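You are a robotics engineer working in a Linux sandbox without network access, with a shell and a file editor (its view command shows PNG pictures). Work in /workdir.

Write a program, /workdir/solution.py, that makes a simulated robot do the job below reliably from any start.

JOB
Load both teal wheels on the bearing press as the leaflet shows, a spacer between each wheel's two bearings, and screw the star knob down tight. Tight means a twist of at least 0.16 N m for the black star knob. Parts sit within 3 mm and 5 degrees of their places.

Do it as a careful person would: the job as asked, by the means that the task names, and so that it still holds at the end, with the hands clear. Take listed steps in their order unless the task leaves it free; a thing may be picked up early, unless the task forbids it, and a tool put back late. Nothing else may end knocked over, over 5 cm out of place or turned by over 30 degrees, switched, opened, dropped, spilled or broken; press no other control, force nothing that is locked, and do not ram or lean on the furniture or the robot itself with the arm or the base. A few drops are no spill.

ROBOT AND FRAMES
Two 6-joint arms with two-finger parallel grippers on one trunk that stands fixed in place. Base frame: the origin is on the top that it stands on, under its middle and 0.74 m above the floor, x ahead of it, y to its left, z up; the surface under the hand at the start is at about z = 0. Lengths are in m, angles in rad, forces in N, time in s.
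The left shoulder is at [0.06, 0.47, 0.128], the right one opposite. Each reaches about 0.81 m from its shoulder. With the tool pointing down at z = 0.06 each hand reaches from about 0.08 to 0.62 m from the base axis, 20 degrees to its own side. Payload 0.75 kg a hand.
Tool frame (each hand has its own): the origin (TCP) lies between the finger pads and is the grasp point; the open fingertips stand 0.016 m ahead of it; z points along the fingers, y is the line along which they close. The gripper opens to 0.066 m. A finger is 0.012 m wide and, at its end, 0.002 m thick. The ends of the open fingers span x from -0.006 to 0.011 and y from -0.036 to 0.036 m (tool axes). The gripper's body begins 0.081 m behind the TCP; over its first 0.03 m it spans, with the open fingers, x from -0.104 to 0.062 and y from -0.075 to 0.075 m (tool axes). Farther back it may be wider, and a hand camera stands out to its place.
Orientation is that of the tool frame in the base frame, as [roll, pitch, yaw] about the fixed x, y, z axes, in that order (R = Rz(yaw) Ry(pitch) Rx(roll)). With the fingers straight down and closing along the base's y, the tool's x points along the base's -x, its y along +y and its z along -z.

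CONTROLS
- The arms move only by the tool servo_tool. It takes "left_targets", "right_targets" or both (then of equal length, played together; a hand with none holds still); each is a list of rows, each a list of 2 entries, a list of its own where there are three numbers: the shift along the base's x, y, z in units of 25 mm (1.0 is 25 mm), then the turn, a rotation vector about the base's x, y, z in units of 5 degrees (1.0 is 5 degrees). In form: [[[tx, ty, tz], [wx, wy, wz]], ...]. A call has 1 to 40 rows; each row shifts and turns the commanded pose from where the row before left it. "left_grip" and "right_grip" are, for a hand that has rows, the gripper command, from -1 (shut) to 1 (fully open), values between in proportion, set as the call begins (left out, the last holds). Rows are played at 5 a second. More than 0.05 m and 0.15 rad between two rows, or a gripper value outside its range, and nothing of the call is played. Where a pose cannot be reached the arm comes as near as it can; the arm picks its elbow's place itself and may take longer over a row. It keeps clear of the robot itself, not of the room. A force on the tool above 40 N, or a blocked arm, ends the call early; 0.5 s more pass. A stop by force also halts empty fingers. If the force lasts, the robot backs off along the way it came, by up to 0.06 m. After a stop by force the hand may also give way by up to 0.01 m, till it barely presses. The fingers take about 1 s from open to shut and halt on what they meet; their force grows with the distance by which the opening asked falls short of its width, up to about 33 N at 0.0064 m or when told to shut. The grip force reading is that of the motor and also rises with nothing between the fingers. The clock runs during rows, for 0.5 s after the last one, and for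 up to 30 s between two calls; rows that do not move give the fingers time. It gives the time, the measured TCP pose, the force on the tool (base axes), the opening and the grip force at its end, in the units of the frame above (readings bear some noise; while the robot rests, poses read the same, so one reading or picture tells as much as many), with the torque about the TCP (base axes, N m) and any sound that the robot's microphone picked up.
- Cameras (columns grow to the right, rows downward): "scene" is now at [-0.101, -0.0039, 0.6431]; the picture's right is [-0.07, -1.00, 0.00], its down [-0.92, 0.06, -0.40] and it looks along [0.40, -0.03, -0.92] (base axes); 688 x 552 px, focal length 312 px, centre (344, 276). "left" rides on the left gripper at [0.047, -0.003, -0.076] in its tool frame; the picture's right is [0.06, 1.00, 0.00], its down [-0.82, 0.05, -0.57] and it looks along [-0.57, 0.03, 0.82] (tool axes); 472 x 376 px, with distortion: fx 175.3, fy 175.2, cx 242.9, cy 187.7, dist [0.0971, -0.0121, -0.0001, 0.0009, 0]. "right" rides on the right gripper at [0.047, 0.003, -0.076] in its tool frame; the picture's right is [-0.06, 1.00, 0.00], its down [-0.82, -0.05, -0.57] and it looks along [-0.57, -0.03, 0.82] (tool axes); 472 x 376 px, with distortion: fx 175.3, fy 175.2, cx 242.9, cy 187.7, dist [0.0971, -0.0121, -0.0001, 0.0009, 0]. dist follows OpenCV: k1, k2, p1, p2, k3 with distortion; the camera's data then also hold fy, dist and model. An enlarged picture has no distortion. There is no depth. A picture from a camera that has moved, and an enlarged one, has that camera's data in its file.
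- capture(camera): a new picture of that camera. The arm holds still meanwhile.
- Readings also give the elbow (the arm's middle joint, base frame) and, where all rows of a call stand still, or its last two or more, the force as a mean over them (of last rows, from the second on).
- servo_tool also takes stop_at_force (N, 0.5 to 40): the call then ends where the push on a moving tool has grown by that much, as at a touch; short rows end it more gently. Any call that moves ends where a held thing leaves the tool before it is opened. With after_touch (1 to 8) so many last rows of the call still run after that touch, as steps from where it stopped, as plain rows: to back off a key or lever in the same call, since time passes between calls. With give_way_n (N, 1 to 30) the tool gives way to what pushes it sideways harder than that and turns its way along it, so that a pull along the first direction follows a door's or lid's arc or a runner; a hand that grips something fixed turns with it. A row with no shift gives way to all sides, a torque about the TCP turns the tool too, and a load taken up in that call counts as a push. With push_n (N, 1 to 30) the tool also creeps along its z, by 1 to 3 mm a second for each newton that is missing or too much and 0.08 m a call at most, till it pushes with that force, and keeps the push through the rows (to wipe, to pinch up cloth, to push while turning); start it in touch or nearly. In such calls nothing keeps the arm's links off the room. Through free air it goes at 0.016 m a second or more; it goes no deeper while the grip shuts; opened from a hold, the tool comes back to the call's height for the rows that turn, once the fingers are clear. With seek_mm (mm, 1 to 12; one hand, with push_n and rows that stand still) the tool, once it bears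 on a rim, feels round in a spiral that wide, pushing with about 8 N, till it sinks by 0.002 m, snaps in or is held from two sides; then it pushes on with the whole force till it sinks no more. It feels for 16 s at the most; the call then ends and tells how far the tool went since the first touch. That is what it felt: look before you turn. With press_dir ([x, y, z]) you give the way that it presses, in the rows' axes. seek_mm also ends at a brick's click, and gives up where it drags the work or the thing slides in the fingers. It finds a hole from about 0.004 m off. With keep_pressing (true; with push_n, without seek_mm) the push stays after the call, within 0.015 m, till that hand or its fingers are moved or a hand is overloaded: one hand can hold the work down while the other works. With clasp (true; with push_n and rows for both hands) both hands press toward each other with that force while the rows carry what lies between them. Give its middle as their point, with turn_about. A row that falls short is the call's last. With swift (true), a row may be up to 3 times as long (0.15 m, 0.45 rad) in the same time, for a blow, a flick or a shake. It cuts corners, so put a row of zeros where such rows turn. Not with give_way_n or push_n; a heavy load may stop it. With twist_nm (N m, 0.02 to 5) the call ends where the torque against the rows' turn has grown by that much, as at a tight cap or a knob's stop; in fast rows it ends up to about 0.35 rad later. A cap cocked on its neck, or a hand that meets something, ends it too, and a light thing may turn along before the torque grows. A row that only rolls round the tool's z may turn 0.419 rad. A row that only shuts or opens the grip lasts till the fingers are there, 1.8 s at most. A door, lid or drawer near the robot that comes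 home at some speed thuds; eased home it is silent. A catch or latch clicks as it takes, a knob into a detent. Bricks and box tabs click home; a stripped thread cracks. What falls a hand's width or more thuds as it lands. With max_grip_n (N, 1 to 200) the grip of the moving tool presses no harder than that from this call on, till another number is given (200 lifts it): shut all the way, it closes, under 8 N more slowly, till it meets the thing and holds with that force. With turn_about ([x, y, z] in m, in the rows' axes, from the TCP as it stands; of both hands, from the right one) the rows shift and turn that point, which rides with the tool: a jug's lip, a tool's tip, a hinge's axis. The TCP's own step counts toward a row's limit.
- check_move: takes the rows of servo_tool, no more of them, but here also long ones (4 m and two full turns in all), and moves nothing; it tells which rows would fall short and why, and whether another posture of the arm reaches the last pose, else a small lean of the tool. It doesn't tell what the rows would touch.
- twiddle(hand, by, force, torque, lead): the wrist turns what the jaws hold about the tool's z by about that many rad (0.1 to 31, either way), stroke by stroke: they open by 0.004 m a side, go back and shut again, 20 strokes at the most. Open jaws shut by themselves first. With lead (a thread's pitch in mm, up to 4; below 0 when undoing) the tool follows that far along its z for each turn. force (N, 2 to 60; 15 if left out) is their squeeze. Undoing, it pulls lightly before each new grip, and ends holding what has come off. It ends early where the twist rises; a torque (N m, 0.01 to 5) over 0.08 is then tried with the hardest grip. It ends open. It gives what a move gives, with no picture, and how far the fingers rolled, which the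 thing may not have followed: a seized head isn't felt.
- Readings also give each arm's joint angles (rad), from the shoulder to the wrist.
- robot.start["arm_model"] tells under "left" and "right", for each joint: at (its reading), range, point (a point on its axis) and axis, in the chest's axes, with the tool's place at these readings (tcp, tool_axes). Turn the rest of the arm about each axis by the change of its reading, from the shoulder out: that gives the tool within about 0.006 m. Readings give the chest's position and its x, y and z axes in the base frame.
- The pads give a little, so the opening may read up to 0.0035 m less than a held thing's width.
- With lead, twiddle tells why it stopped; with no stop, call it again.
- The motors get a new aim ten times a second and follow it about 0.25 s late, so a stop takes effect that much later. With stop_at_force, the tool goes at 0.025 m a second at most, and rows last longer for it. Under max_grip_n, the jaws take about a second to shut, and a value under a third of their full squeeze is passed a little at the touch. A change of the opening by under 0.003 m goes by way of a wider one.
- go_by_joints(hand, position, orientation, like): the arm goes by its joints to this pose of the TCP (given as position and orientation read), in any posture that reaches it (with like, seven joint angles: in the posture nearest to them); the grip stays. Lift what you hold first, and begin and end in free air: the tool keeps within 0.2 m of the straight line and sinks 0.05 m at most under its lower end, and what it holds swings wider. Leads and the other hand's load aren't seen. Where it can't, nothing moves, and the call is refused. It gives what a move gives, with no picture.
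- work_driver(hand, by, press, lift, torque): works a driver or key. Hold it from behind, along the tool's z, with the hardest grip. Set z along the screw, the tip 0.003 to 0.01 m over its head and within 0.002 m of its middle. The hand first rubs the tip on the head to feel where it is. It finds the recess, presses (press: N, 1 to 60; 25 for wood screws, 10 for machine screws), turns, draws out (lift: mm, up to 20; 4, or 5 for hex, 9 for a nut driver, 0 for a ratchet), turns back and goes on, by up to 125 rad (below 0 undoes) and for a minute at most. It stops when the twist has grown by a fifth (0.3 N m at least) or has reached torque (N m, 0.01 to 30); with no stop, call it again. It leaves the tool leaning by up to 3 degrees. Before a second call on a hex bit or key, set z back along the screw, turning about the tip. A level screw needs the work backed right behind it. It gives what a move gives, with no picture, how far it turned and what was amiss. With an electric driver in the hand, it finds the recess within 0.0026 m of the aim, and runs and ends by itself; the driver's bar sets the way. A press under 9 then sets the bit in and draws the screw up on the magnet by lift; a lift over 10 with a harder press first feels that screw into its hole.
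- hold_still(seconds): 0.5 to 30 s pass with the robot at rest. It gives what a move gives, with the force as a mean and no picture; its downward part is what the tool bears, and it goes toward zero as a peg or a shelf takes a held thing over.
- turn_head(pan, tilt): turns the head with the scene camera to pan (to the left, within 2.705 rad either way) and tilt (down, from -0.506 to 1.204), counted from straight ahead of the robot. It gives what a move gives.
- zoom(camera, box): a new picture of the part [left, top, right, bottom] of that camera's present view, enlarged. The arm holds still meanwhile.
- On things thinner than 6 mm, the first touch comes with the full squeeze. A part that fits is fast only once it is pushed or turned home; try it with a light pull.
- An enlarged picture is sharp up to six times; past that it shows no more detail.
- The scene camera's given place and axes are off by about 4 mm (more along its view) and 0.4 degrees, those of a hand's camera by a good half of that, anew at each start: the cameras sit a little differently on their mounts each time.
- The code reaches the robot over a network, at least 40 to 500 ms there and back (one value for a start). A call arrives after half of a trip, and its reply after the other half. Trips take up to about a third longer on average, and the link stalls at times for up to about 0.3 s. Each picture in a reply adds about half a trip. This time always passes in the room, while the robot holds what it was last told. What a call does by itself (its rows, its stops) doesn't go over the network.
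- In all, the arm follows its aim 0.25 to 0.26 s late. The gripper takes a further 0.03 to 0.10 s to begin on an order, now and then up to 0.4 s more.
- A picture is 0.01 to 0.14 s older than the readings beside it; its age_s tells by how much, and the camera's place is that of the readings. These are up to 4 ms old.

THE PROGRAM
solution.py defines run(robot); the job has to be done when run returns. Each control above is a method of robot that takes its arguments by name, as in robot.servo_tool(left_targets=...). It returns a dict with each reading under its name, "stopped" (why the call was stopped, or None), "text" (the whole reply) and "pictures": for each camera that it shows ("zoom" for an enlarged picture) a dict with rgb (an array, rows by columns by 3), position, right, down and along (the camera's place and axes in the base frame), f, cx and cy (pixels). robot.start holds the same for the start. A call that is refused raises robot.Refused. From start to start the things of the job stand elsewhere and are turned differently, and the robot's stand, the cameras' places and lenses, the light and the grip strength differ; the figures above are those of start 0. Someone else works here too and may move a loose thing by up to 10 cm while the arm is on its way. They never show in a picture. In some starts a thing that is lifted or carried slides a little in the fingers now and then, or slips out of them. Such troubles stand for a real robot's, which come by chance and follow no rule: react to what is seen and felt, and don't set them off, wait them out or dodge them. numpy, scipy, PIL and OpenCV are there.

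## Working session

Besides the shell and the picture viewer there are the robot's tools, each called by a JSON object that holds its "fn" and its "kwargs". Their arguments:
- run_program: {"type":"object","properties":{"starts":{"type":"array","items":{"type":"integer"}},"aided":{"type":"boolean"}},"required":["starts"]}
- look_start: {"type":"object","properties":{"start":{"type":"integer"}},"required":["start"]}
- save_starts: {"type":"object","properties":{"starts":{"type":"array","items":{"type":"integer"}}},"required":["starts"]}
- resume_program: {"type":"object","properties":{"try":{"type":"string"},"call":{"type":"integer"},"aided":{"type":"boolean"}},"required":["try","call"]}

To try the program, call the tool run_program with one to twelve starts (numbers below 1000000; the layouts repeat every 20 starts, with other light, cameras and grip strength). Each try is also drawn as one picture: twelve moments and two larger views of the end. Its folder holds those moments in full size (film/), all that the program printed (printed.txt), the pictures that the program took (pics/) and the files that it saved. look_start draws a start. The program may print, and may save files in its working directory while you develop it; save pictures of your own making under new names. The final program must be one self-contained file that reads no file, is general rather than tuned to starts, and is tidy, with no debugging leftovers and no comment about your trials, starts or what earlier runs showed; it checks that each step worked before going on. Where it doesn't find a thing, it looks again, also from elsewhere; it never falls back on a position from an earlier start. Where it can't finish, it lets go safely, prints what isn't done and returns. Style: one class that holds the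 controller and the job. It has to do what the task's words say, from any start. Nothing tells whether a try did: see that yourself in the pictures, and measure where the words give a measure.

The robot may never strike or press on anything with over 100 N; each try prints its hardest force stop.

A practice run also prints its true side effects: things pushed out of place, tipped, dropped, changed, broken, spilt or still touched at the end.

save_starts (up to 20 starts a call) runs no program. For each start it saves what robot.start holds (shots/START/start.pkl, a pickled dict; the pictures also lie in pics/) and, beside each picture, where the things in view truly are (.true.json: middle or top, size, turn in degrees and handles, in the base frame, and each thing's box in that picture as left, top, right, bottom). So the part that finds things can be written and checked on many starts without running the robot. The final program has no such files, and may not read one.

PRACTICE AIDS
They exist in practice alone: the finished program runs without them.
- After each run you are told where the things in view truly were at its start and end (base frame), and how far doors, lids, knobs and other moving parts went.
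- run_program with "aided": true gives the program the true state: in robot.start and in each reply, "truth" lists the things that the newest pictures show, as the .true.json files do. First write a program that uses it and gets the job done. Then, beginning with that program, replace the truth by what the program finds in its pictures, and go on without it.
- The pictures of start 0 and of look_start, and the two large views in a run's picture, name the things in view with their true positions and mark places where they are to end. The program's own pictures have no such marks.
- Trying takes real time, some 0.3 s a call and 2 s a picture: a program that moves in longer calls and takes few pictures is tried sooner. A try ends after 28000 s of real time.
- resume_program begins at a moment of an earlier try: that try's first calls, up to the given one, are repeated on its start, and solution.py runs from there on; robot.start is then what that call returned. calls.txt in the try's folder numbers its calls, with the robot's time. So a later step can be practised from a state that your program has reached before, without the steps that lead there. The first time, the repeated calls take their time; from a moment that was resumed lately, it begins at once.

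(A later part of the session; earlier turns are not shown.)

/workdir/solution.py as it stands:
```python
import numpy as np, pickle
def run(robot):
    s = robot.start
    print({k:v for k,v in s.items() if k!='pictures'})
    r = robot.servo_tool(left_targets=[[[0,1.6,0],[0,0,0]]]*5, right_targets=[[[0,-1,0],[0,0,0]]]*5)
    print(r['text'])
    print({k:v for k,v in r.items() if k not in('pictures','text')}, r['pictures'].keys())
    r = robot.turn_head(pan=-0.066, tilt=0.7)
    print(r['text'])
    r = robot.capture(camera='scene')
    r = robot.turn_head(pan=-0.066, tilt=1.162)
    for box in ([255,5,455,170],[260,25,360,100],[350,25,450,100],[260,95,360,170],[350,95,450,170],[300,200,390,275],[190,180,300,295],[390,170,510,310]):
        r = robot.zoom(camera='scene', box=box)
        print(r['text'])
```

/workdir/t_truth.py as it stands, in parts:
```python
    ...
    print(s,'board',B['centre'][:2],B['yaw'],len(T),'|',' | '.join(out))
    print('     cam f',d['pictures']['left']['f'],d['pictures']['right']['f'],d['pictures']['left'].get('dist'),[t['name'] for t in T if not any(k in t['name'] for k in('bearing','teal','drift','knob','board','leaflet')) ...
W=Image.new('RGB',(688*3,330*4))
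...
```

View /workdir/m1.png

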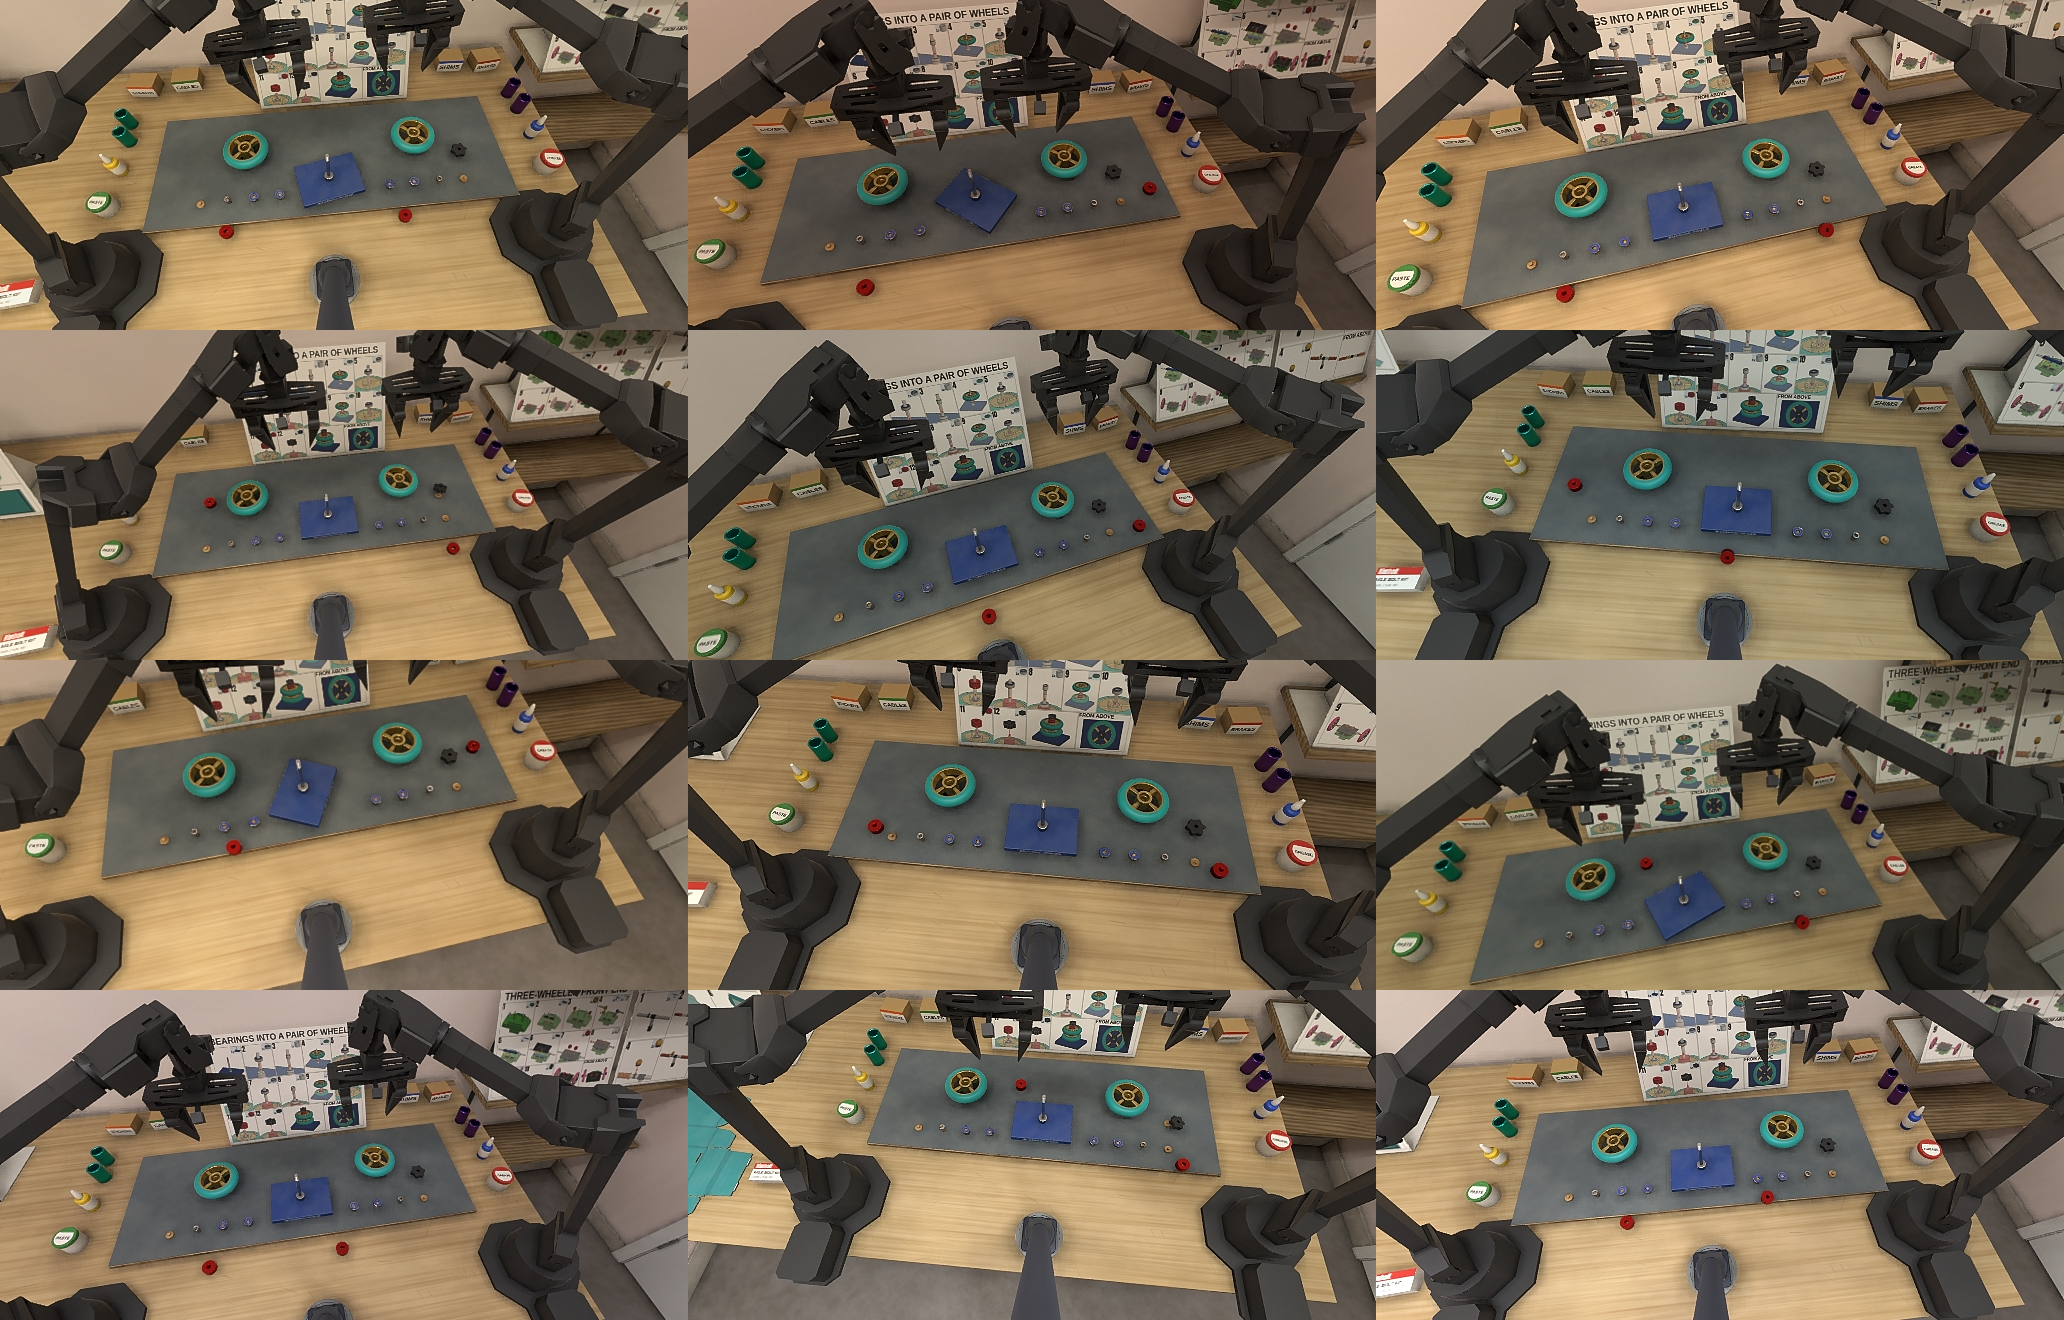

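```bash
mkdir -p /workdir/dev; cd /workdir; cat > dev/lib0.py <<'EOF'
import numpy as np, pickle, time
from scipy.spatial.transform import Rotation as Rot
np.set_printoptions(precision=4, suppress=True, linewidth=200)
DOWN=np.diag([-1.,1,-1])
def rz(a): return Rot.from_euler('z',a).as_matrix()
class Rig:
    def __init__(s,robot):
        s.r=robot; s.last=robot.start; s.log=[('start',{},robot.start)]
        s.cmd={h:s.pose(h) for h in('left','right')}
    def pose(s,h):
        return np.array(s.last[h+'_position']), Rot.from_euler('xyz',s.last[h+'_orientation']).as_matrix()
    def call(s,name,tag=None,**k):
        r=getattr(s.r,name)(**k)
        if 'left_position' in r: s.last=r
        r['cmd']={h:(s.cmd[h][0].copy(),s.cmd[h][1].copy()) for h in s.cmd}; r['tag']=tag
        s.log.append((name,k,r))
        if r.get('stopped'): print('STOP',name,r['stopped'])
        return r
    def move(s,h,p,R=None,n=None,v=0.03,grip=None,hold=0,tag=None,**k):
        p0,R0=s.cmd[h]; p=np.array(p,float); R=R0 if R is None else R
        w=Rot.from_matrix(R@R0.T).as_rotvec(); d=p-p0
        n=n or max(1,int(np.ceil(max(np.linalg.norm(d)/v,np.linalg.norm(w)/0.12))))
        rows=[[list(d/n/0.025),list(w/n/np.radians(5))]]*n+[[[0,0,0],[0,0,0]]]*hold
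        k[h+'_targets']=rows
        if grip is not None: k[h+'_grip']=grip
        s.cmd[h]=(p,R)
        return s.call('servo_tool',tag=tag,**k)
    def err(s,h):
        p,R=s.pose(h); return np.r_[(p-s.cmd[h][0])*1000, np.degrees(Rot.from_matrix(R@s.cmd[h][1].T).as_rotvec())]
    def save(s,name='log.pkl'):
        pickle.dump(s.log,open(name,'wb'))
EOF
cat > dev/e1.py <<'EOF'
def run(robot):
    g=Rig(robot); h='left'
    np.set_printoptions(precision=2)
    def show(t): print(t,g.last['time'],g.err(h),g.last[h+'_wrist_force'],g.last[h+'_joint angles'])
    p=np.array([0.25,0.05,0.18])
    g.move(h,p,DOWN); show('arr')
    for i in range(5):
        g.call('hold_still',seconds=1.0); show('hold')
    for i in range(3):
        g.move(h,p); show('zero')
    for ax in range(3):
        for sg in (1,-1):
            for i in range(6):
                p=p+np.eye(3)[ax]*0.001*sg
                g.move(h,p); show(f'{ax} {sg}')
    for ax in range(3):
        for sg in (1,-1):
            p=p+np.eye(3)[ax]*0.03*sg
            g.move(h,p,n=3); show(f'big {ax} {sg}')
            g.call('hold_still',seconds=2.0); show('hold')
    g.save()
EOF
cat dev/lib0.py dev/e1.py > solution.py
```

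```text
(no output)
```

{"fn": "run_program", "kwargs": {"starts": [0]}}

```text
start 0: the program ran to its end; ended at 66 s after 57 calls; force stops 0; side effects: none; picture: runs/003_start0/film.png
truly, at the start (base frame, m): bearing press middle [0.251, -0.02, 0.071], turned -90.0 degrees; blue sealed bearing middle [0.206, 0.11, 0.026], turned -90.0 degrees; bearing spacer middle [0.206, 0.23, 0.027], turned -90.0 degrees; teal stunt wheel middle [0.331, 0.19, 0.042], turned -90.0 degrees; blue sealed bearing middle [0.206, 0.17, 0.026], turned -90.0 degrees; red press drift middle [0.179, 0.271, 0.019], turned -61.0 degrees; blue sealed bearing middle [0.206, -0.15, 0.026], turned -90.0 degrees; bearing spacer middle [0.206, -0.27, 0.027], turned -90.0 degrees; teal stunt wheel middle [0.331, -0.23, 0.042], turned -90.0 degrees; blue sealed bearing middle [0.206, -0.21, 0.026], turned -90.0 degrees; red press drift middle [0.108, -0.29, 0.007], turned 45.0 degrees; black star knob middle [0.281, -0.34, 0.026], turned -90.0 degrees; wheel press kit board middle [0.311, -0.02, 0.018], turned -90.0 degrees; wheel press leaflet middle [0.582, -0.056, 0.133], turned -91.0 degrees; threadlock dropper middle [0.326, -0.56, 0.039], turned 90.0 degrees; purple stunt peg middle [0.416, -0.56, 0.025], turned 90.0 degrees
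truly, at the end (base frame, m): bearing press middle [0.251, -0.02, 0.071], turned -90.0 degrees; blue sealed bearing middle [0.206, 0.11, 0.026], turned -90.0 degrees; bearing spacer middle [0.206, 0.23, 0.027], turned -90.0 degrees; teal stunt wheel middle [0.331, 0.19, 0.042], turned -90.0 degrees; blue sealed bearing middle [0.206, 0.17, 0.026], turned -90.0 degrees; red press drift middle [0.179, 0.271, 0.019], turned -61.0 degrees; blue sealed bearing middle [0.206, -0.15, 0.026], turned -90.0 degrees; bearing spacer middle [0.206, -0.27, 0.027], turned -90.0 degrees; teal stunt wheel middle [0.331, -0.23, 0.042], turned -90.0 degrees; blue sealed bearing middle [0.206, -0.21, 0.026], turned -90.0 degrees; red press drift middle [0.108, -0.29, 0.007], turned 45.0 degrees; black star knob middle [0.281, -0.34, 0.026], turned -90.0 degrees; wheel press kit board middle [0.311, -0.02, 0.018], turned -90.0 degrees; wheel press leaflet middle [0.582, -0.056, 0.133], turned -91.0 degrees; threadlock dropper middle [0.326, -0.56, 0.039], turned 90.0 degrees; purple stunt peg middle [0.416, -0.56, 0.025], turned 90.0 degrees
0, 1.25, 0.0, 1.546, 1.141]
2 1 35.4 [-0.3   3.5  -2.    0.38  0.17 -0.09] [-3.2, 7.3, -3.1] [1.143, 0.353, 0.0, 1.246, 0.0, 1.552, 1.141]
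2 1 36.2 [-0.3   3.5  -2.    0.38  0.17 -0.09] [-3.7, 8.6, -3.9] [1.143, 0.353, 0.0, 1.243, 0.0, 1.555, 1.141]
2 1 37.0 [-0.4   3.4  -2.3   0.38  0.17 -0.09] [-4.0, 8.7, -4.2] [1.143, 0.353, 0.0, 1.239, 0.0, 1.559, 1.141]
2 1 37.9 [-0.4   3.5  -2.2   0.38  0.17 -0.09] [-3.6, 7.9, -4.6] [1.143, 0.353, 0.0, 1.236, 0.0, 1.562, 1.141]
2 -1 38.7 [-0.4   3.4  -1.    0.38  0.17 -0.09] [-2.6, 6.0, -4.1] [1.143, 0.353, 0.0, 1.236, 0.0, 1.562, 1.141]
2 -1 39.6 [-0.4   3.2   0.1   0.38  0.06 -0.09] [-1.6, 4.0, -1.9] [1.143, 0.353, 0.0, 1.234, 0.0, 1.562, 1.141]
2 -1 40.4 [ 0.2   2.    1.4   0.09 -0.   -0.09] [1.2, -2.2, 2.9] [1.143, 0.353, 0.0, 1.234, 0.0, 1.555, 1.141]
2 -1 41.3 [ 0.2   2.    2.3   0.09 -0.   -0.09] [0.5, -0.7, 0.7] [1.143, 0.353, 0.0, 1.234, 0.0, 1.555, 1.141]
2 -1 42.1 [ 0.2   1.4   2.7  -0.09 -0.11 -0.09] [1.9, -3.4, 3.6] [1.143, 0.353, 0.0, 1.236, 0.0, 1.552, 1.141]
2 -1 43.0 [ 0.4   0.9   3.4  -0.21 -0.11 -0.09] [1.7, -4.5, 3.5] [1.145, 0.353, 0.0, 1.236, 0.0, 1.548, 1.141]
big 0 1 44.2 [-2.6   3.    0.4   0.09  0.    0.03] [-5.3, 10.2, -3.9] [1.089, 0.396, 0.0, 1.18, 0.0, 1.567, 1.089]
hold 46.8 [-2.4   2.6   0.4   0.09 -0.   -0.09] [-4.0, 9.6, -3.3] [1.089, 0.398, 0.0, 1.178, 0.0, 1.567, 1.087]
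big 0 -1 48.1 [ 1.2   0.3  -8.4   1.01  0.4  -0.21] [6.5, -12.4, 2.2] [1.143, 0.375, 0.0, 1.243, 0.0, 1.543, 1.14]
hold 50.7 [ 0.9   0.7  -8.4   1.01  0.4  -0.21] [5.2, -10.7, 1.6] [1.143, 0.374, 0.0, 1.246, 0.0, 1.543, 1.14]
big 1 1 51.9 [-0.9  -1.1  -5.3   0.84  0.4  -0.09] [4.6, -11.2, 2.2] [1.121, 0.276, 0.0, 1.384, 0.0, 1.499, 1.117]
hold 54.6 [-1.1  -0.6  -5.3   0.84  0.4  -0.09] [4.4, -8.8, 2.0] [1.121, 0.272, 0.0, 1.388, 0.0, 1.497, 1.117]
big 1 -1 55.9 [-0.8   3.7  -0.2   0.09 -0.   -0.09] [-4.9, 9.6, -3.5] [1.143, 0.346, 0.0, 1.26, 0.0, 1.538, 1.141]
hold 58.5 [-0.4   2.8   0.8  -0.03  0.   -0.09] [-3.5, 8.6, -3.0] [1.145, 0.349, 0.0, 1.253, 0.0, 1.541, 1.141]
big 2 1 59.8 [-0.3   3.4  -0.3   0.09 -0.   -0.09] [-4.2, 10.3, -4.8] [1.143, 0.351, 0.0, 1.154, 0.0, 1.639, 1.141]
hold 62.4 [-0.3   3.1   0.1   0.09 -0.   -0.09] [-4.4, 8.5, -4.8] [1.143, 0.351, 0.0, 1.152, 0.0, 1.641, 1.141]
big 2 -1 63.7 [ 0.2   1.2   3.4  -0.21 -0.11 -0.21] [0.6, -1.7, 3.1] [1.145, 0.351, 0.0, 1.239, 0.0, 1.546, 1.141]
hold 66.4 [ 0.2   1.2   2.4  -0.21 -0.11 -0.21] [0.8, -2.5, 3.3] [1.145, 0.351, 0.0, 1.243, 0.0, 1.545, 1.141]
```

```bash
cd /workdir; ls runs/002*; cat runs/002*/printed.txt
```

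```text
ls: cannot access 'runs/002*': No such file or directory
cat: 'runs/002*/printed.txt': No such file or directory
```

```bash
cd /workdir; ls runs/003*; cut -c1-130 runs/003*/printed.txt | head -36
```

```text
calls.txt
film
film.png
log.pkl
pics
printed.txt
solution.py
arr 1.5 [ 0.1   1.    5.7  -0.38 -0.29 -0.21] [0.7, -0.6, 3.7] [1.145, 0.349, 0.0, 1.236, 0.0, 1.55, 1.141]
hold 3.1 [ 0.    1.3   4.9  -0.38 -0.23 -0.21] [0.3, -1.7, 3.1] [1.145, 0.349, 0.0, 1.239, 0.0, 1.546, 1.141]
hold 4.8 [-0.1   1.3   4.4  -0.32 -0.23 -0.21] [1.6, -1.8, 2.8] [1.145, 0.349, 0.0, 1.239, 0.0, 1.546, 1.141]
hold 6.4 [ 0.1   1.2   3.8  -0.32 -0.23 -0.21] [-0.5, -0.2, 3.3] [1.145, 0.349, 0.0, 1.241, 0.0, 1.546, 1.141]
hold 8.1 [ 0.    1.2   3.5  -0.21 -0.23 -0.21] [-0.6, -0.1, 3.0] [1.145, 0.351, 0.0, 1.241, 0.0, 1.546, 1.141]
hold 9.7 [-0.3   1.2   3.2  -0.21 -0.11 -0.21] [-0.2, 0.7, 1.8] [1.145, 0.351, 0.0, 1.241, 0.0, 1.546, 1.141]
zero 10.5 [-0.3   1.2   3.1  -0.21 -0.11 -0.21] [0.6, -0.1, 2.3] [1.145, 0.351, 0.0, 1.241, 0.0, 1.546, 1.141]
zero 11.3 [-0.4   1.2   2.9  -0.21 -0.11 -0.21] [-0.8, -0.3, 2.1] [1.145, 0.351, 0.0, 1.243, 0.0, 1.546, 1.141]
zero 12.2 [-0.4   1.2   2.8  -0.09 -0.11 -0.21] [-0.3, -0.4, 1.7] [1.145, 0.351, 0.0, 1.243, 0.0, 1.546, 1.141]
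0 1 13.0 [-1.4   1.2   2.7  -0.09 -0.11 -0.21] [-2.0, 1.7, 0.7] [1.145, 0.351, 0.0, 1.243, 0.0, 1.546, 1.141]
0 1 13.9 [-2.5   1.4   2.7  -0.09 -0.11 -0.21] [-2.4, 3.0, 0.2] [1.145, 0.351, 0.0, 1.243, 0.0, 1.545, 1.141]
0 1 14.7 [-3.    1.4   2.    0.03 -0.11 -0.21] [-3.1, 5.9, -1.6] [1.145, 0.353, 0.0, 1.243, 0.0, 1.546, 1.14]
0 1 15.6 [-3.4   1.5   1.5   0.03 -0.11 -0.21] [-3.6, 7.0, -2.6] [1.143, 0.354, 0.0, 1.241, 0.0, 1.546, 1.138]
0 1 16.4 [-2.9   2.1   1.1   0.03 -0.   -0.21] [-4.1, 8.3, -3.6] [1.14, 0.356, 0.0, 1.241, 0.0, 1.546, 1.136]
0 1 17.3 [-3.5   2.2   1.1   0.03 -0.   -0.21] [-3.1, 5.0, -1.1] [1.14, 0.356, 0.0, 1.241, 0.0, 1.546, 1.134]
0 -1 18.1 [-2.4   2.1   1.1   0.03 -0.   -0.21] [-1.9, 5.3, -0.9] [1.14, 0.356, 0.0, 1.241, 0.0, 1.546, 1.134]
0 -1 19.0 [-1.2   2.    1.1   0.03 -0.   -0.21] [-0.9, 2.1, -0.3] [1.138, 0.356, 0.0, 1.241, 0.0, 1.546, 1.134]
0 -1 19.8 [-0.2   2.    1.    0.03 -0.   -0.21] [0.6, 1.0, 0.1] [1.138, 0.356, 0.0, 1.241, 0.0, 1.546, 1.134]
0 -1 20.7 [ 0.5   2.    1.    0.03 -0.   -0.09] [-0.7, 2.5, -0.1] [1.14, 0.356, 0.0, 1.241, 0.0, 1.546, 1.138]
0 -1 21.5 [ 0.8   1.7   1.    0.03 -0.   -0.09] [2.7, -5.5, 3.8] [1.141, 0.356, 0.0, 1.241, 0.0, 1.546, 1.138]
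0 -1 22.5 [ 1.    1.4   0.6   0.09 -0.   -0.09] [3.1, -5.7, 3.1] [1.143, 0.356, 0.0, 1.241, 0.0, 1.546, 1.14]
1 1 23.6 [ 0.8   0.6  -0.2   0.21 -0.   -0.09] [4.4, -6.6, 3.3] [1.143, 0.356, 0.0, 1.244, 0.0, 1.545, 1.14]
1 1 24.4 [ 0.4   0.7  -2.6   0.44  0.17 -0.09] [3.5, -9.0, 3.2] [1.143, 0.356, 0.0, 1.253, 0.0, 1.541, 1.14]
1 1 25.2 [ 0.3  -0.2  -2.7   0.44  0.17 -0.09] [3.5, -7.6, 4.0] [1.143, 0.356, 0.0, 1.253, 0.0, 1.541, 1.14]
1 1 26.1 [ 0.   -0.7  -4.2   0.61  0.17 -0.09] [3.5, -9.5, 3.2] [1.143, 0.356, 0.0, 1.258, 0.0, 1.539, 1.14]
1 1 26.9 [-0.5  -0.4  -5.8   0.78  0.29 -0.09] [5.6, -12.6, 2.1] [1.143, 0.356, 0.0, 1.264, 0.0, 1.538, 1.14]
1 1 27.8 [-0.8  -0.6  -7.4   1.01  0.4  -0.09] [5.6, -11.9, 2.6] [1.143, 0.353, 0.0, 1.272, 0.0, 1.534, 1.14]
1 -1 28.6 [-0.9   0.5  -7.3   0.89  0.4  -0.21] [2.2, -5.9, -0.7] [1.143, 0.353, 0.0, 1.272, 0.0, 1.534, 1.14]
1 -1 29.5 [-0.9   1.5  -7.1   0.89  0.4  -0.21] [-0.4, -1.0, -2.7] [1.143, 0.353, 0.0, 1.272, 0.0, 1.534, 1.14]
1 -1 30.3 [-1.    2.8  -6.5   0.89  0.4  -0.21] [-1.6, 3.2, -4.6] [1.143, 0.353, 0.0, 1.272, 0.0, 1.536, 1.14]
1 -1 31.1 [-0.8   3.   -5.6   0.78  0.29 -0.21] [-1.2, 4.7, -4.3] [1.143, 0.353, 0.0, 1.269, 0.0, 1.536, 1.14]
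1 -1 32.0 [-0.2   2.7  -2.9   0.38  0.17 -0.09] [-2.1, 7.5, -4.6] [1.143, 0.353, 0.0, 1.258, 0.0, 1.538, 1.14]
1 -1 32.8 [-0.2   3.6  -2.7   0.38  0.17 -0.09] [-2.6, 7.6, -4.4] [1.143, 0.353, 0.0, 1.258, 0.0, 1.539, 1.141]
2 1 33.7 [-0.3   3.6  -2.6   0.38  0.06 -0.09] [-2.3, 8.3, -4.9] [1.143, 0.353, 0.0, 1.255, 0.0, 1.543, 1.141]
2 1 34.5 [-0.2   3.5  -2.1   0.38  0.17 -0.09] [-3.2, 7.6, -4.2] [1.143, 0.353, 0.0, 1.25, 0.0, 1.546, 1.141]
2 1 35.4 [-0.3   3.5  -2.    0.38  0.17 -0.09] [-3.2, 7.3, -3.1] [1.143, 0.353, 0.0, 1.246, 0.0, 1.552, 1.141]
```

```bash
cd /workdir; cat > dev/kin.py <<'EOF'
J=[0,1,3,4,5,6]
class Arm:
    def __init__(s,m,chest):
        s.q0=np.array(m['at'])[J]; s.pt=np.array(m['point'])[J]+chest; ax=np.array(m['axis'])[J]
        s.ax=ax/np.linalg.norm(ax,axis=1)[:,None]; s.p0=np.array(m['tcp'])+chest
        s.R0=Rot.from_matrix(np.array(m['tool_axes']).T).as_matrix(); s.rng=np.array(m['range'])[J]
    def fk(s,q,full=False):
        R=np.eye(3); t=np.zeros(3); A=[];P=[]
        for a,c,d in zip(s.ax,s.pt,q-s.q0):
            A.append(R@a); P.append(R@c+t)
            Rj=Rot.from_rotvec(a*d).as_matrix()
            t=t+R@(c-Rj@c); R=R@Rj
        p=R@s.p0+t
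        if not full: return p,R@s.R0
        A=np.array(A);P=np.array(P)
        return p,R@s.R0,np.vstack([np.cross(A,p-P).T,A.T]),A,P
    def ik(s,p,R,q):
        q=np.array(q,float)
        for _ in range(40):
            p1,R1,Jc,_,_=s.fk(q,True)
            e=np.r_[p-p1,Rot.from_matrix(R@R1.T).as_rotvec()]
            d=np.linalg.solve(Jc.T@Jc+1e-8*np.eye(6),Jc.T@e); d*=min(1,0.4/(np.abs(d).max()+1e-12)); q+=d
            if np.abs(d).max()<1e-7: break
        return q
EOF
cat > t1.py <<'EOF'
exec(open('dev/lib0.py').read()); exec(open('dev/kin.py').read())
L=pickle.load(open('runs/003_start0/log.pkl','rb'))
s=L[0][2]
print({k:v for k,v in s['pictures']['left'].items() if k!='rgb'}); print(repr(s['pictures']['left']['position'][0]))
A=Arm(s['arm_model']['left'],np.array([0,0,.128]))
np.set_printoptions(precision=1)
for n,k,r in L[1:]:
    q=np.array(r['left_joint angles'])[J]; p,R,Jc,_,_=A.fk(q,True)
    pr=np.array(r['left_position']);Rr=Rot.from_euler('xyz',r['left_orientation']).as_matrix()
    qc=A.ik(*r['cmd']['left'],q); qr=A.ik(pr,Rr,q)
    tau=Jc.T@np.r_[r['left_wrist_force'],r['left_torque']]
    print((p-pr)*1000,(qr-q)*1000,'cmd-q',(qc-qr)*1000,'tau',tau*10)
EOF
python3 t1.py
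```

```text
{'position': array([0.2265, 0.088 , 0.3556]), 'right': array([-0.0553,  0.9984,  0.0157]), 'down': array([0.8219, 0.0365, 0.5684]), 'along': array([ 0.5669,  0.0443, -0.8226]), 'f': 175.3, 'cx': 242.9, 'cy': 187.7, 'fy': 175.2, 'dist': array([ 0.0971, -0.0121, -0.0001,  0.0009,  0.    ]), 'model': 'radial', 'age_s': 0.055}
np.float64(0.2265)
[-0.1  0.3 -0.1] [ 0.6  0.2 -0.7 -1.1 -0.7  0.2] cmd-q [ 0.3  9.8  3.9  1.8 -5.7  3.9] tau [ -2.  -15.  -11.4  -1.4  -0.2   0.2]
[ 0.1 -0.2 -0.2] [ 0.2 -0.7  0.2 -0.2  0.6 -0.3] cmd-q [ 0.8 10.7 -0.   0.9 -3.   4.4] tau [  1.9 -11.8 -11.3   0.5  -1.9   0.1]
[ 0.2 -0.2  0.3] [ 0.5 -0.1  1.  -0.6  0.2  0.1] cmd-q [ 0.4 10.1 -0.8  1.3 -2.5  4. ] tau [ -3.2  -9.8 -11.4  -1.6  -2.8  -0.1]
[-0.1  0.3  0.3] [ 0.2  0.6 -0.  -0.6 -1.5 -0.2] cmd-q [ 0.7  9.4 -1.8  1.3 -0.9  4.3] tau [  2.8 -13.9  -8.6   0.6   1.3  -0.3]
[ 0.   0.2 -0.4] [ 0.8 -0.2 -0.9 -1.4  0.   0.4] cmd-q [ 0.1  8.2 -0.9  2.1 -2.4  3.7] tau [  2.5 -12.3  -7.1   0.8   1.9   0.2]
[ 0.3  0.2 -0.1] [ 0.6  0.  -0.2  0.4 -0.1  0.1] cmd-q [ 0.3  8.  -1.6  0.3 -2.3  3.9] tau [-0.7 -7.5 -2.8 -0.4  2.6  0.2]
[0.3 0.2 0. ] [ 0.6  0.   0.1  0.4 -0.4  0.1] cmd-q [ 0.3  8.  -1.9  0.3 -2.   3.9] tau [-2.2 -9.2 -6.4 -1.5  0.5 -0.1]
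[ 0.2  0.6 -0.4] [ 0.8 -0.1 -1.   0.4 -1.1  0.3] cmd-q [ 0.1  8.1 -2.8  0.3 -1.2  3.7] tau [ 4.  -8.3 -4.8  1.5  1.5 -0.1]
[ 0.2  0.6 -0.3] [ 1.2  1.3 -2.8 -0.4  1.1  0.7] cmd-q [-0.2  6.7 -1.   1.2 -3.5  3.3] tau [ 2.1 -6.8 -4.7  1.1  0.4 -0.1]
[ 0.2  0.6 -0.2] [ 1.2  1.3 -2.5 -0.4  0.8  0.7] cmd-q [-2.2  8.3 -3.7  1.2 -2.3  1.4] tau [ 5.4 -4.1  3.2  1.8  5.1 -0.3]
[ 0.4  0.2 -0.2] [ 1.2  0.4 -1.2 -0.4  1.3  0.7] cmd-q [-4.2 10.7 -7.4  1.2 -1.  -0.6] tau [ 4.3 -3.   7.   2.2  7.3  0. ]
[-0.1  0.3 -0.4] [ 0.6  0.8 -2.4 -1.3  1.2  1.2] cmd-q [-5.6 10.  -8.6  2.1 -1.  -2. ] tau [ 1.8  3.6 18.4  0.3 13.1  0. ]
[0.3 0.1 0.3] [ 1.3  0.4  0.3 -1.3 -0.1  1.9] cmd-q [ -6.2  10.9 -11.8   2.1   1.2  -2.7] tau [ 1.6  6.5 22.9  0.5 14.5  0.1]
[ 0.1  0.  -0.3] [ 0.  -0.6  0.1  0.5 -0.1 -0.4] cmd-q [ -3.9  11.5 -14.1   0.2   2.   -0.3] tau [ 1.2 10.  28.4  0.3 16.8  0. ]
[-0.3 -0.1 -0.3] [-0.9 -0.3 -0.3  0.5  0.1  0.7] cmd-q [ -5.   12.9 -16.1   0.2   2.7  -1.4] tau [ 3.1  2.3 15.7  1.  12.   0.2]
[-0.4  0.  -0.3] [-1.   0.2 -1.1  0.5  0.3  0.6] cmd-q [ -2.9  10.8 -12.9   0.3   1.6   0.7] tau [-2.5  1.2 14.4 -1.3 11.3  0.3]
[ 0.2  0.5 -0.3] [ 0.7  0.8 -2.1  0.5  0.7  0.3] cmd-q [-0.7  8.5 -9.4  0.3  0.4  2.9] tau [-0.2 -0.5  5.  -0.2  3.9 -0.1]
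[ 0.2  0.5 -0.2] [ 0.7  0.8 -1.8  0.5  0.3  0.3] cmd-q [ 1.3  6.9 -7.3  0.3 -0.2  4.9] tau [-4.4 -0.6  1.3 -2.1  1.5  0. ]
[-0.3  0.1 -0.2] [-0.7  0.4 -1.1  0.5  0.1 -1.1] cmd-q [ 2.7  5.8 -5.6  0.3 -0.8  4.3] tau [-1.7 -1.4  5.1 -0.8  4.6 -0.2]
[-0.   0.2 -0.2] [-0.   0.3 -1.   0.5  0.   0.5] cmd-q [ 3.   4.3 -3.3  0.2 -1.6  4.6] tau [ -0.6 -13.1 -22.9  -0.4 -11.1  -0.1]
[-0.1  0.1  0.2] [-0.   0.8 -0.4  0.1 -0.1  0.6] cmd-q [ 2.9  2.2 -1.4  0.7 -2.3  4.5] tau [ -1.7  -9.2 -21.1  -1.  -11.3  -0.4]
[-0.   0.3  0.1] [ 0.6  1.2 -1.4 -0.8  0.3  1.2] cmd-q [ 1.5 -1.7  1.9  1.5 -3.5  3. ] tau [ -5.7  -9.4 -24.5  -2.5 -14.   -0.1]
[-0.1  0.2 -0.1] [-0.1  0.8 -1.8  0.3  0.9  0.5] cmd-q [ 1.2 -4.7 -1.5  0.4 -2.   2.8] tau [  2.6  -7.9 -27.8   0.8 -17.1  -0.1]
[ 0.   0.1 -0. ] [ 0.   0.3 -0.7  0.3  0.3  0.6] cmd-q [ 0.2 -7.6  2.6  0.4 -3.2  1.8] tau [ -0.2 -12.4 -27.8   0.1 -14.8   0.1]
[ 0.   0.2 -0. ] [ 0.7  0.4 -0.8 -0.9  0.1  1.3] cmd-q [ -1.4 -11.1   3.    1.7  -2.7   0.2] tau [  3.6  -8.1 -29.2   1.3 -18.3  -0.1]
[ 0.1 -0.1 -0.2] [ 0.3 -1.8  2.  -0.4 -1.9  0.8] cmd-q [ -1.8 -12.3  -0.7   1.1  -1.5  -0.3] tau [  0.5  -1.8 -34.4   0.1 -26.    0.1]
[-0.   0.1  0.4] [ 0.1  1.6 -1.3 -0.2  1.4  0.6] cmd-q [ -2.6 -16.1  -0.2   1.   -2.6  -1. ] tau [ -0.9  -4.3 -34.5  -0.2 -24.6   0.2]
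[ 0.1 -0.   0.3] [-0.2 -0.2  1.2  0.6 -1.1 -1.7] cmd-q [ -1.4 -10.9  -7.9   0.2   1.6   2.2] tau [  2.1   6.2 -11.4   0.7 -12.4  -0.1]
[ 0.1 -0.   0.1] [-0.2 -0.3  0.6  0.6 -0.4 -1.7] cmd-q [ -0.5  -7.4 -12.4   0.2   2.8   3.1] tau [ 3.8 11.1  4.9  1.4 -3.1 -0.3]
[-0.   0.  -0.5] [-0.2 -1.5  0.6  0.6 -1.1 -1.7] cmd-q [  0.5  -2.7 -17.6   0.2   3.2   4.1] tau [ 0.6 17.3 19.3 -0.1  4.9  0. ]
[ 0.1  0.2 -0.5] [ 0.5 -0.7 -0.8 -0.4 -0.3 -0.9] cmd-q [  0.6  -0.2 -18.5   1.1   4.2   4.2] tau [-4.  16.  21.6 -1.8  8.   0.1]
[ 0.3 -0.2  0. ] [ 0.  -1.2  1.9  0.7 -0.6  0.5] cmd-q [  2.    3.7 -15.4   0.    4.4   3.6] tau [-5.4 15.5 28.2 -2.6 13.5 -0.1]
[ 0.2  0.  -0.2] [ 0.1 -0.8  0.7  0.7 -0.8 -0.4] cmd-q [  2.8   6.9 -19.5   0.    5.4   4.4] tau [-3.7 14.7 28.6 -1.9 14.4  0.1]
[ 0.2  0.2 -0.4] [ 1.1 -1.8  1.5 -1.1 -2.5  0.7] cmd-q [  1.8   7.7 -20.5   1.8   6.4   3.4] tau [-6.5 16.2 30.6 -2.4 14.9  0.3]
[ 0.3 -0.1 -0.4] [ 0.2 -0.8  0.1  0.7  0.9 -0.3] cmd-q [  2.7   6.7 -17.3   0.    3.3   4.4] tau [-1.1 13.  27.8 -0.9 14.4  0. ]
[ 0.3  0.2 -0.3] [ 0.4 -1.1  0.8  0.7 -1.6 -0.1] cmd-q [  2.5   6.9 -17.2   0.    3.1   4.2] tau [-0.   8.3 24.1 -0.6 14.2 -0.5]
[ 0.3  0.2 -0.4] [ 0.4 -1.2  0.7  0.7 -1.3 -0.1] cmd-q [  2.5   6.9 -17.3   0.    3.1   4.2] tau [-1.1 10.7 28.9 -0.1 16.5  0.2]
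[0.4 0.3 0.1] [ 0.7 -1.1  2.1  0.7 -2.9  0.2] cmd-q [  2.3   6.7 -18.    0.    4.    3.9] tau [ 0.3 12.1 30.4 -0.3 17.2 -0.2]
[ 0.4  0.2 -0.1] [ 0.6 -1.5  2.1  0.7 -2.5  0.1] cmd-q [  2.4   7.1 -18.3   0.    3.9   4. ] tau [ 0.3 14.7 30.1 -0.3 15.8 -0.3]
[ 0.4  0.3 -0.3] [ 0.7 -1.2  0.9  0.7 -1.7  0.2] cmd-q [  2.3   6.8 -13.9   0.   -0.2   3.9] tau [-0.4 14.9 25.4 -0.5 12.8 -0.2]
[0.6 0.1 0.2] [ 1.6 -1.1  2.5 -1.1 -2.1  1.2] cmd-q [  1.3   6.8 -10.2   1.8  -3.1   2.9] tau [-0.6  7.9 16.  -0.6 10.1 -0.3]
[ 0.5  0.  -0.1] [ 1.   0.2 -0.5  0.1  1.6  0.6] cmd-q [ 1.9  5.6 -3.9  0.7 -3.1  3.5] tau [ -0.8 -10.1 -12.   -0.7  -3.1  -0. ]
[0.5 0.  0. ] [ 1.   0.2 -0.2  0.1  1.3  0.6] cmd-q [ 1.9  5.7 -1.   0.7 -6.1  3.5] tau [-1.1 -0.7 -1.8 -0.6  0.4  0.3]
[0.6 0.4 0. ] [ 1.8 -0.5  0.9 -0.4 -1.8  1.4] cmd-q [ 1.1  6.5 -0.9  1.2 -3.3  2.7] tau [ -1.3 -12.7 -17.1  -1.   -6.   -0.2]
[-0.1 -0.2  0.3] [-0.5  0.1  0.9  0.4 -0.3  1. ] cmd-q [ 1.5  5.9  2.3  0.3 -4.1  3. ] tau [  1.1 -11.4 -18.3   0.1  -7.5   0.3]
[0.7 0.2 0.1] [ 1.5 -0.2  0.7 -0.  -0.2  1.3] cmd-q [ -2.2  14.2 -21.    0.7   5.4  -2.8] tau [-0.4 10.3 32.9 -0.6 21.   0.2]
[ 0.7  0.2 -0.2] [ 1.5 -0.4 -0.1 -0.   0.8  1.1] cmd-q [ -2.3  12.4 -18.2   0.7   4.4  -0.7] tau [-4.4  9.3 29.9 -2.3 19.9  0.1]
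[ 0.2  0.2 -0.1] [ 0.7  0.3 -0.8 -0.3  0.3 -0.8] cmd-q [  2.2 -16.3  -3.    1.    0.4   5.8] tau [ -3.3  -2.3 -34.7  -1.8 -26.1  -0.2]
[ 0.2  0.5 -0.5] [ 1.  -0.5 -1.  -0.2 -0.7 -0.5] cmd-q [  2.  -14.5  -5.8   1.    1.4   5.6] tau [ -0.9  -0.8 -28.8  -0.7 -22.2  -0.4]
[-0.1  0.  -0.7] [-0.6 -0.7 -1.4  0.7  1.1  0.9] cmd-q [ -3.  -15.    4.    0.1  -5.2  -1.4] tau [  3.3  -2.4 -32.3   1.5 -22.4  -0.1]
[-0.2  0.1 -0.2] [-0.6  1.4 -2.6  0.7  2.2  0.8] cmd-q [ -2.9 -13.1   1.3   0.1  -4.3  -1.3] tau [ -0.7  -2.8 -26.9  -0.3 -18.3   0.1]
[ 0.5  0.5 -0.1] [ 1.5  0.2 -0.5  0.1 -0.4  1. ] cmd-q [  1.5  12.8 -20.3   0.7   6.    3. ] tau [ 2.2  8.4 31.1  1.2 19.4  0. ]
[-0.3  0.1 -0.3] [-0.9 -0.7 -0.   1.  -0.9  0.6] cmd-q [  1.8  10.7 -13.8  -0.2   3.6   3.4] tau [-2.   7.2 26.7 -1.  16.8  0.3]
[ 0.4 -0.  -0.5] [ 0.8 -1.1  0.1  0.1  0.3  0.3] cmd-q [  2.2  11.8 -19.2   0.7   5.9   3.8] tau [-2.2 11.4 32.8 -0.9 20.7  0.1]
[ 0.4  0.3 -0.3] [ 1.   0.1 -1.   0.1  0.2  0.6] cmd-q [  1.9  10.6 -16.    0.7   3.9   3.5] tau [ 2.3 12.7 30.   0.9 17.6 -0.1]
[-0.  -0.2  0.3] [-0.4  0.8 -0.1  0.4  1.  -0.8] cmd-q [ 1.3  7.2  0.2  0.3 -3.4  4.9] tau [  0.9 -11.8 -11.5   0.2  -2.1  -0.2]
[-0.3  0.4  0.1] [-0.4  0.9 -0.8  0.4 -1.3 -0.8] cmd-q [ 1.3  7.1 -3.   0.3 -0.1  4.9] tau [  1.7 -11.9 -13.5   0.5  -3.4  -0.3]
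```

```bash
cd /workdir; cat > dev/lib1.py <<'EOF'
class Rig2(Rig):
    def __init__(s,robot):
        Rig.__init__(s,robot)
        st=robot.start
        s.arm={h:Arm(st['arm_model'][h],np.array([0,0,.128])) for h in s.cmd}
        s.lo={h:np.array([-4,-14,-18,-4,-5,-4])*1e-3 for h in s.cmd}
        s.hi={h:np.array([4,12,4,4,5,4])*1e-3 for h in s.cmd}
        s.verbose=False
    def q(s,h):
        return s.arm[h].ik(*s.pose(h),np.array(s.last[h+'_joint angles'])[J])
    def play(s,h,qs,grip=None,tag=None,**k):
        rows=[];p0,R0=s.cmd[h]
        for q in qs:
            p,R=s.arm[h].fk(q)
            rows.append([list((p-p0)/0.025),list(Rot.from_matrix(R@R0.T).as_rotvec()/np.radians(5))]); p0,R0=p,R
        s.cmd[h]=(p0,R0); k[h+'_targets']=rows
        if grip is not None: k[h+'_grip']=grip
        return s.call('servo_tool',tag=tag,**k)
    def step(s,h,p,R,v=0.025,hold=3,dead=4e-4,grip=None,**k):
        A=s.arm[h]; q0=s.q(h); p0,R0=s.pose(h); p=np.array(p,float)
        w=Rot.from_matrix(R@R0.T).as_rotvec()
        n=max(1,int(np.ceil(max(np.linalg.norm(p-p0)/v,np.linalg.norm(w)/0.1))))
        lo,hi=s.lo[h],s.hi[h]; mid=(lo+hi)/2
        qs=[];q=q0
        for i in range(1,n+1):
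            qn=A.ik(p0+(p-p0)*i/n,Rot.from_rotvec(w*i/n).as_matrix()@R0,q)
            d=np.where(np.abs(qn-q)>dead/n,np.sign(qn-q),0)
            off=np.where(d>0,hi,np.where(d<0,lo,mid)); qs.append(qn+off); q=qn
        r=s.play(h,qs+[qs[-1]]*hold+[q+mid],grip=grip,**k)
        e=q-s.q(h)
        if not r['stopped']:
            hi+=np.where(d>0,np.clip(e,-.006,.006)*0.8,0); lo+=np.where(d<0,np.clip(e,-.006,.006)*0.8,0)
        if s.verbose:
            pr,Rr=s.pose(h)
            print('  d',d.astype(int),'e',np.round(e*1000,1),'xyz',np.round((pr-p)*1000,1),'lo',np.round(lo*1000).astype(int),'hi',np.round(hi*1000).astype(int))
        return r
    def goto(s,h,p,R,tol=0.0004,tries=5,**k):
        for i in range(tries):
            s.step(h,p,R,**k)
            e=s.pose(h)[0]-p
            if np.hypot(e[0],e[1])<tol and abs(e[2])<2*tol: break
        return i+1
    def zoom_at(s,cam,P,half=45,tag=None):
        if cam=='scene': c=s.scene
        else:
            p,R=s.pose(cam); c=s.mount[cam]; c=dict(c,position=p+R@c['position'],right=R@c['right'],down=R@c['down'],along=R@c['along'])
        d=np.array(P)-c['position']; z=d@c['along']; u=c['cx']+c['f']*(d@c['right'])/z; v=c['cy']+c['f']*(d@c['down'])/z
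        H,W=c['rgb'].shape[:2]; hy=half*H/W
        u=np.clip(u,half,W-half); v=np.clip(v,hy,H-hy)
        return s.call('zoom',tag=tag,camera=cam,box=[float(u-half),float(v-hy),float(u+half),float(v+hy)])
    def cams(s):
        st=s.r.start; s.scene=st['pictures']['scene']; s.mount={}
        for h in s.cmd:
            p,R=s.pose(h); c=st['pictures'][h]
            s.mount[h]=dict(c,position=R.T@(c['position']-p),right=R.T@c['right'],down=R.T@c['down'],along=R.T@c['along'])
EOF
cat > dev/e2.py <<'EOF'
def run(robot):
    g=Rig2(robot); g.cams(); h='left'; g.verbose=True
    t=time.time()
    for name,p,P in (('bearing',[0.206,0.11,0.065],[0.206,0.11,0.029]),('spacer',[0.206,0.23,0.065],[0.206,0.23,0.032]),('drift',[0.179,0.271,0.065],[0.179,0.271,0.026]),('wheel',[0.331,0.19,0.10],[0.331,0.19,0.054]),('rod',[0.251,-0.02,0.17],[0.251,-0.02,0.129])):
        p=np.array(p); print(name)
        g.step(h,np.r_[g.pose(h)[0][:2],max(p[2],0.12)],DOWN)
        g.step(h,np.r_[p[:2],max(p[2],0.12)],DOWN)
        g.goto(h,p,DOWN,tol=0.0003)
        t0=time.time()
        g.call('capture',tag=name,camera=h)
        g.zoom_at(h,P,half=45 if name!='wheel' else 100,tag=name)
        print('pics',time.time()-t0)
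    rng=np.random.default_rng(0)
    for i in range(6):
        print('small')
        g.goto(h,p+rng.normal(size=3)*[.0015,.0015,0],DOWN,tol=0.0003)
    g.zoom_at('scene',p,half=60)
    print(time.time()-t)
    g.save()
    print('\n'*1500)
EOF
cat dev/lib0.py dev/kin.py dev/lib1.py dev/e2.py > solution.py
```

```text
(no output)
```

{"fn": "run_program", "kwargs": {"starts": [0]}}

```text
start 0: the program ran to its end; ended at 120 s after 76 calls; force stops 0; side effects: none; picture: runs/004_start0/film.png
truly, at the start (base frame, m): bearing press middle [0.251, -0.02, 0.071], turned -90.0 degrees; blue sealed bearing middle [0.206, 0.11, 0.026], turned -90.0 degrees; bearing spacer middle [0.206, 0.23, 0.027], turned -90.0 degrees; teal stunt wheel middle [0.331, 0.19, 0.042], turned -90.0 degrees; blue sealed bearing middle [0.206, 0.17, 0.026], turned -90.0 degrees; red press drift middle [0.179, 0.271, 0.019], turned -61.0 degrees; blue sealed bearing middle [0.206, -0.15, 0.026], turned -90.0 degrees; bearing spacer middle [0.206, -0.27, 0.027], turned -90.0 degrees; teal stunt wheel middle [0.331, -0.23, 0.042], turned -90.0 degrees; blue sealed bearing middle [0.206, -0.21, 0.026], turned -90.0 degrees; red press drift middle [0.108, -0.29, 0.007], turned 45.0 degrees; black star knob middle [0.281, -0.34, 0.026], turned -90.0 degrees; wheel press kit board middle [0.311, -0.02, 0.018], turned -90.0 degrees; wheel press leaflet middle [0.582, -0.056, 0.133], turned -91.0 degrees; threadlock dropper middle [0.326, -0.56, 0.039], turned 90.0 degrees; purple stunt peg middle [0.416, -0.56, 0.025], turned 90.0 degrees
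truly, at the end (base frame, m): bearing press middle [0.251, -0.02, 0.071], turned -90.0 degrees; blue sealed bearing middle [0.206, 0.11, 0.026], turned -90.0 degrees; bearing spacer middle [0.206, 0.23, 0.027], turned -90.0 degrees; teal stunt wheel middle [0.331, 0.19, 0.042], turned -90.0 degrees; blue sealed bearing middle [0.206, 0.17, 0.026], turned -90.0 degrees; red press drift middle [0.179, 0.271, 0.019], turned -61.0 degrees; blue sealed bearing middle [0.206, -0.15, 0.026], turned -90.0 degrees; bearing spacer middle [0.206, -0.27, 0.027], turned -90.0 degrees; teal stunt wheel middle [0.331, -0.23, 0.042], turned -90.0 degrees; blue sealed bearing middle [0.206, -0.21, 0.026], turned -90.0 degrees; red press drift middle [0.108, -0.29, 0.007], turned 45.0 degrees; black star knob middle [0.281, -0.34, 0.026], turned -90.0 degrees; wheel press kit board middle [0.311, -0.02, 0.018], turned -90.0 degrees; wheel press leaflet middle [0.582, -0.056, 0.133], turned -91.0 degrees; threadlock dropper middle [0.326, -0.56, 0.039], turned 90.0 degrees; purple stunt peg middle [0.416, -0.56, 0.025], turned 90.0 degrees
-15   2  24  -4]
  d [-1  0 -1  1  1 -1] e [-0.8  0.6 -2.   0.6 -0.  -0.1] xyz [-0.4  0.2 -0.3] lo [ -4 -16 -37   1   5  -8] hi [  1  21 -15   2  24  -4]
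  d [-1  1 -1  1  0  0] e [ 0.5 -3.8  5.   0.6 -2.7  2.1] xyz [ 0.5 -0.3 -0.5] lo [ -4 -16 -33   1   5  -8] hi [  1  18 -15   3  24  -4]
small
  d [-1  1 -1  1  1 -1] e [ 1.1 -3.8  4.4 -2.3 -8.6  4.4] xyz [-0.2  0.8 -0.7] lo [ -3 -16 -29   1   5  -5] hi [  1  15 -15   1  20  -4]
  d [ 1 -1  1 -1 -1  1] e [ 0.6  2.7  5.3 -0.6 -6.5  2.1] xyz [-0.   0.6  3. ] lo [ -3 -14 -29   0   0  -5] hi [  1  15 -11   1  20  -3]
  d [ 1  1  1 -1 -1  1] e [ 0.4  3.4 -1.4  0.6 -3.5  2. ] xyz [-0.1  1.1  1.4] lo [ -3 -14 -29   1  -3  -5] hi [  2  18 -12   1  20  -1]
  d [ 0  1 -1  1 -1  1] e [-0.2 -3.8  3.4  1.3  2.6 -3.6] xyz [ 0.6 -1.1 -1. ] lo [ -3 -14 -27   1  -1  -5] hi [  2  15 -12   2  20  -4]
  d [ 0 -1  1  1  1 -1] e [ 0.5  2.6 -7.6  0.1 -0.9 -3.1] xyz [-0.3  1.5 -0.9] lo [ -3 -12 -27   1  -1  -7] hi [  2  15 -17   2  19  -4]
76.3190176486969
```

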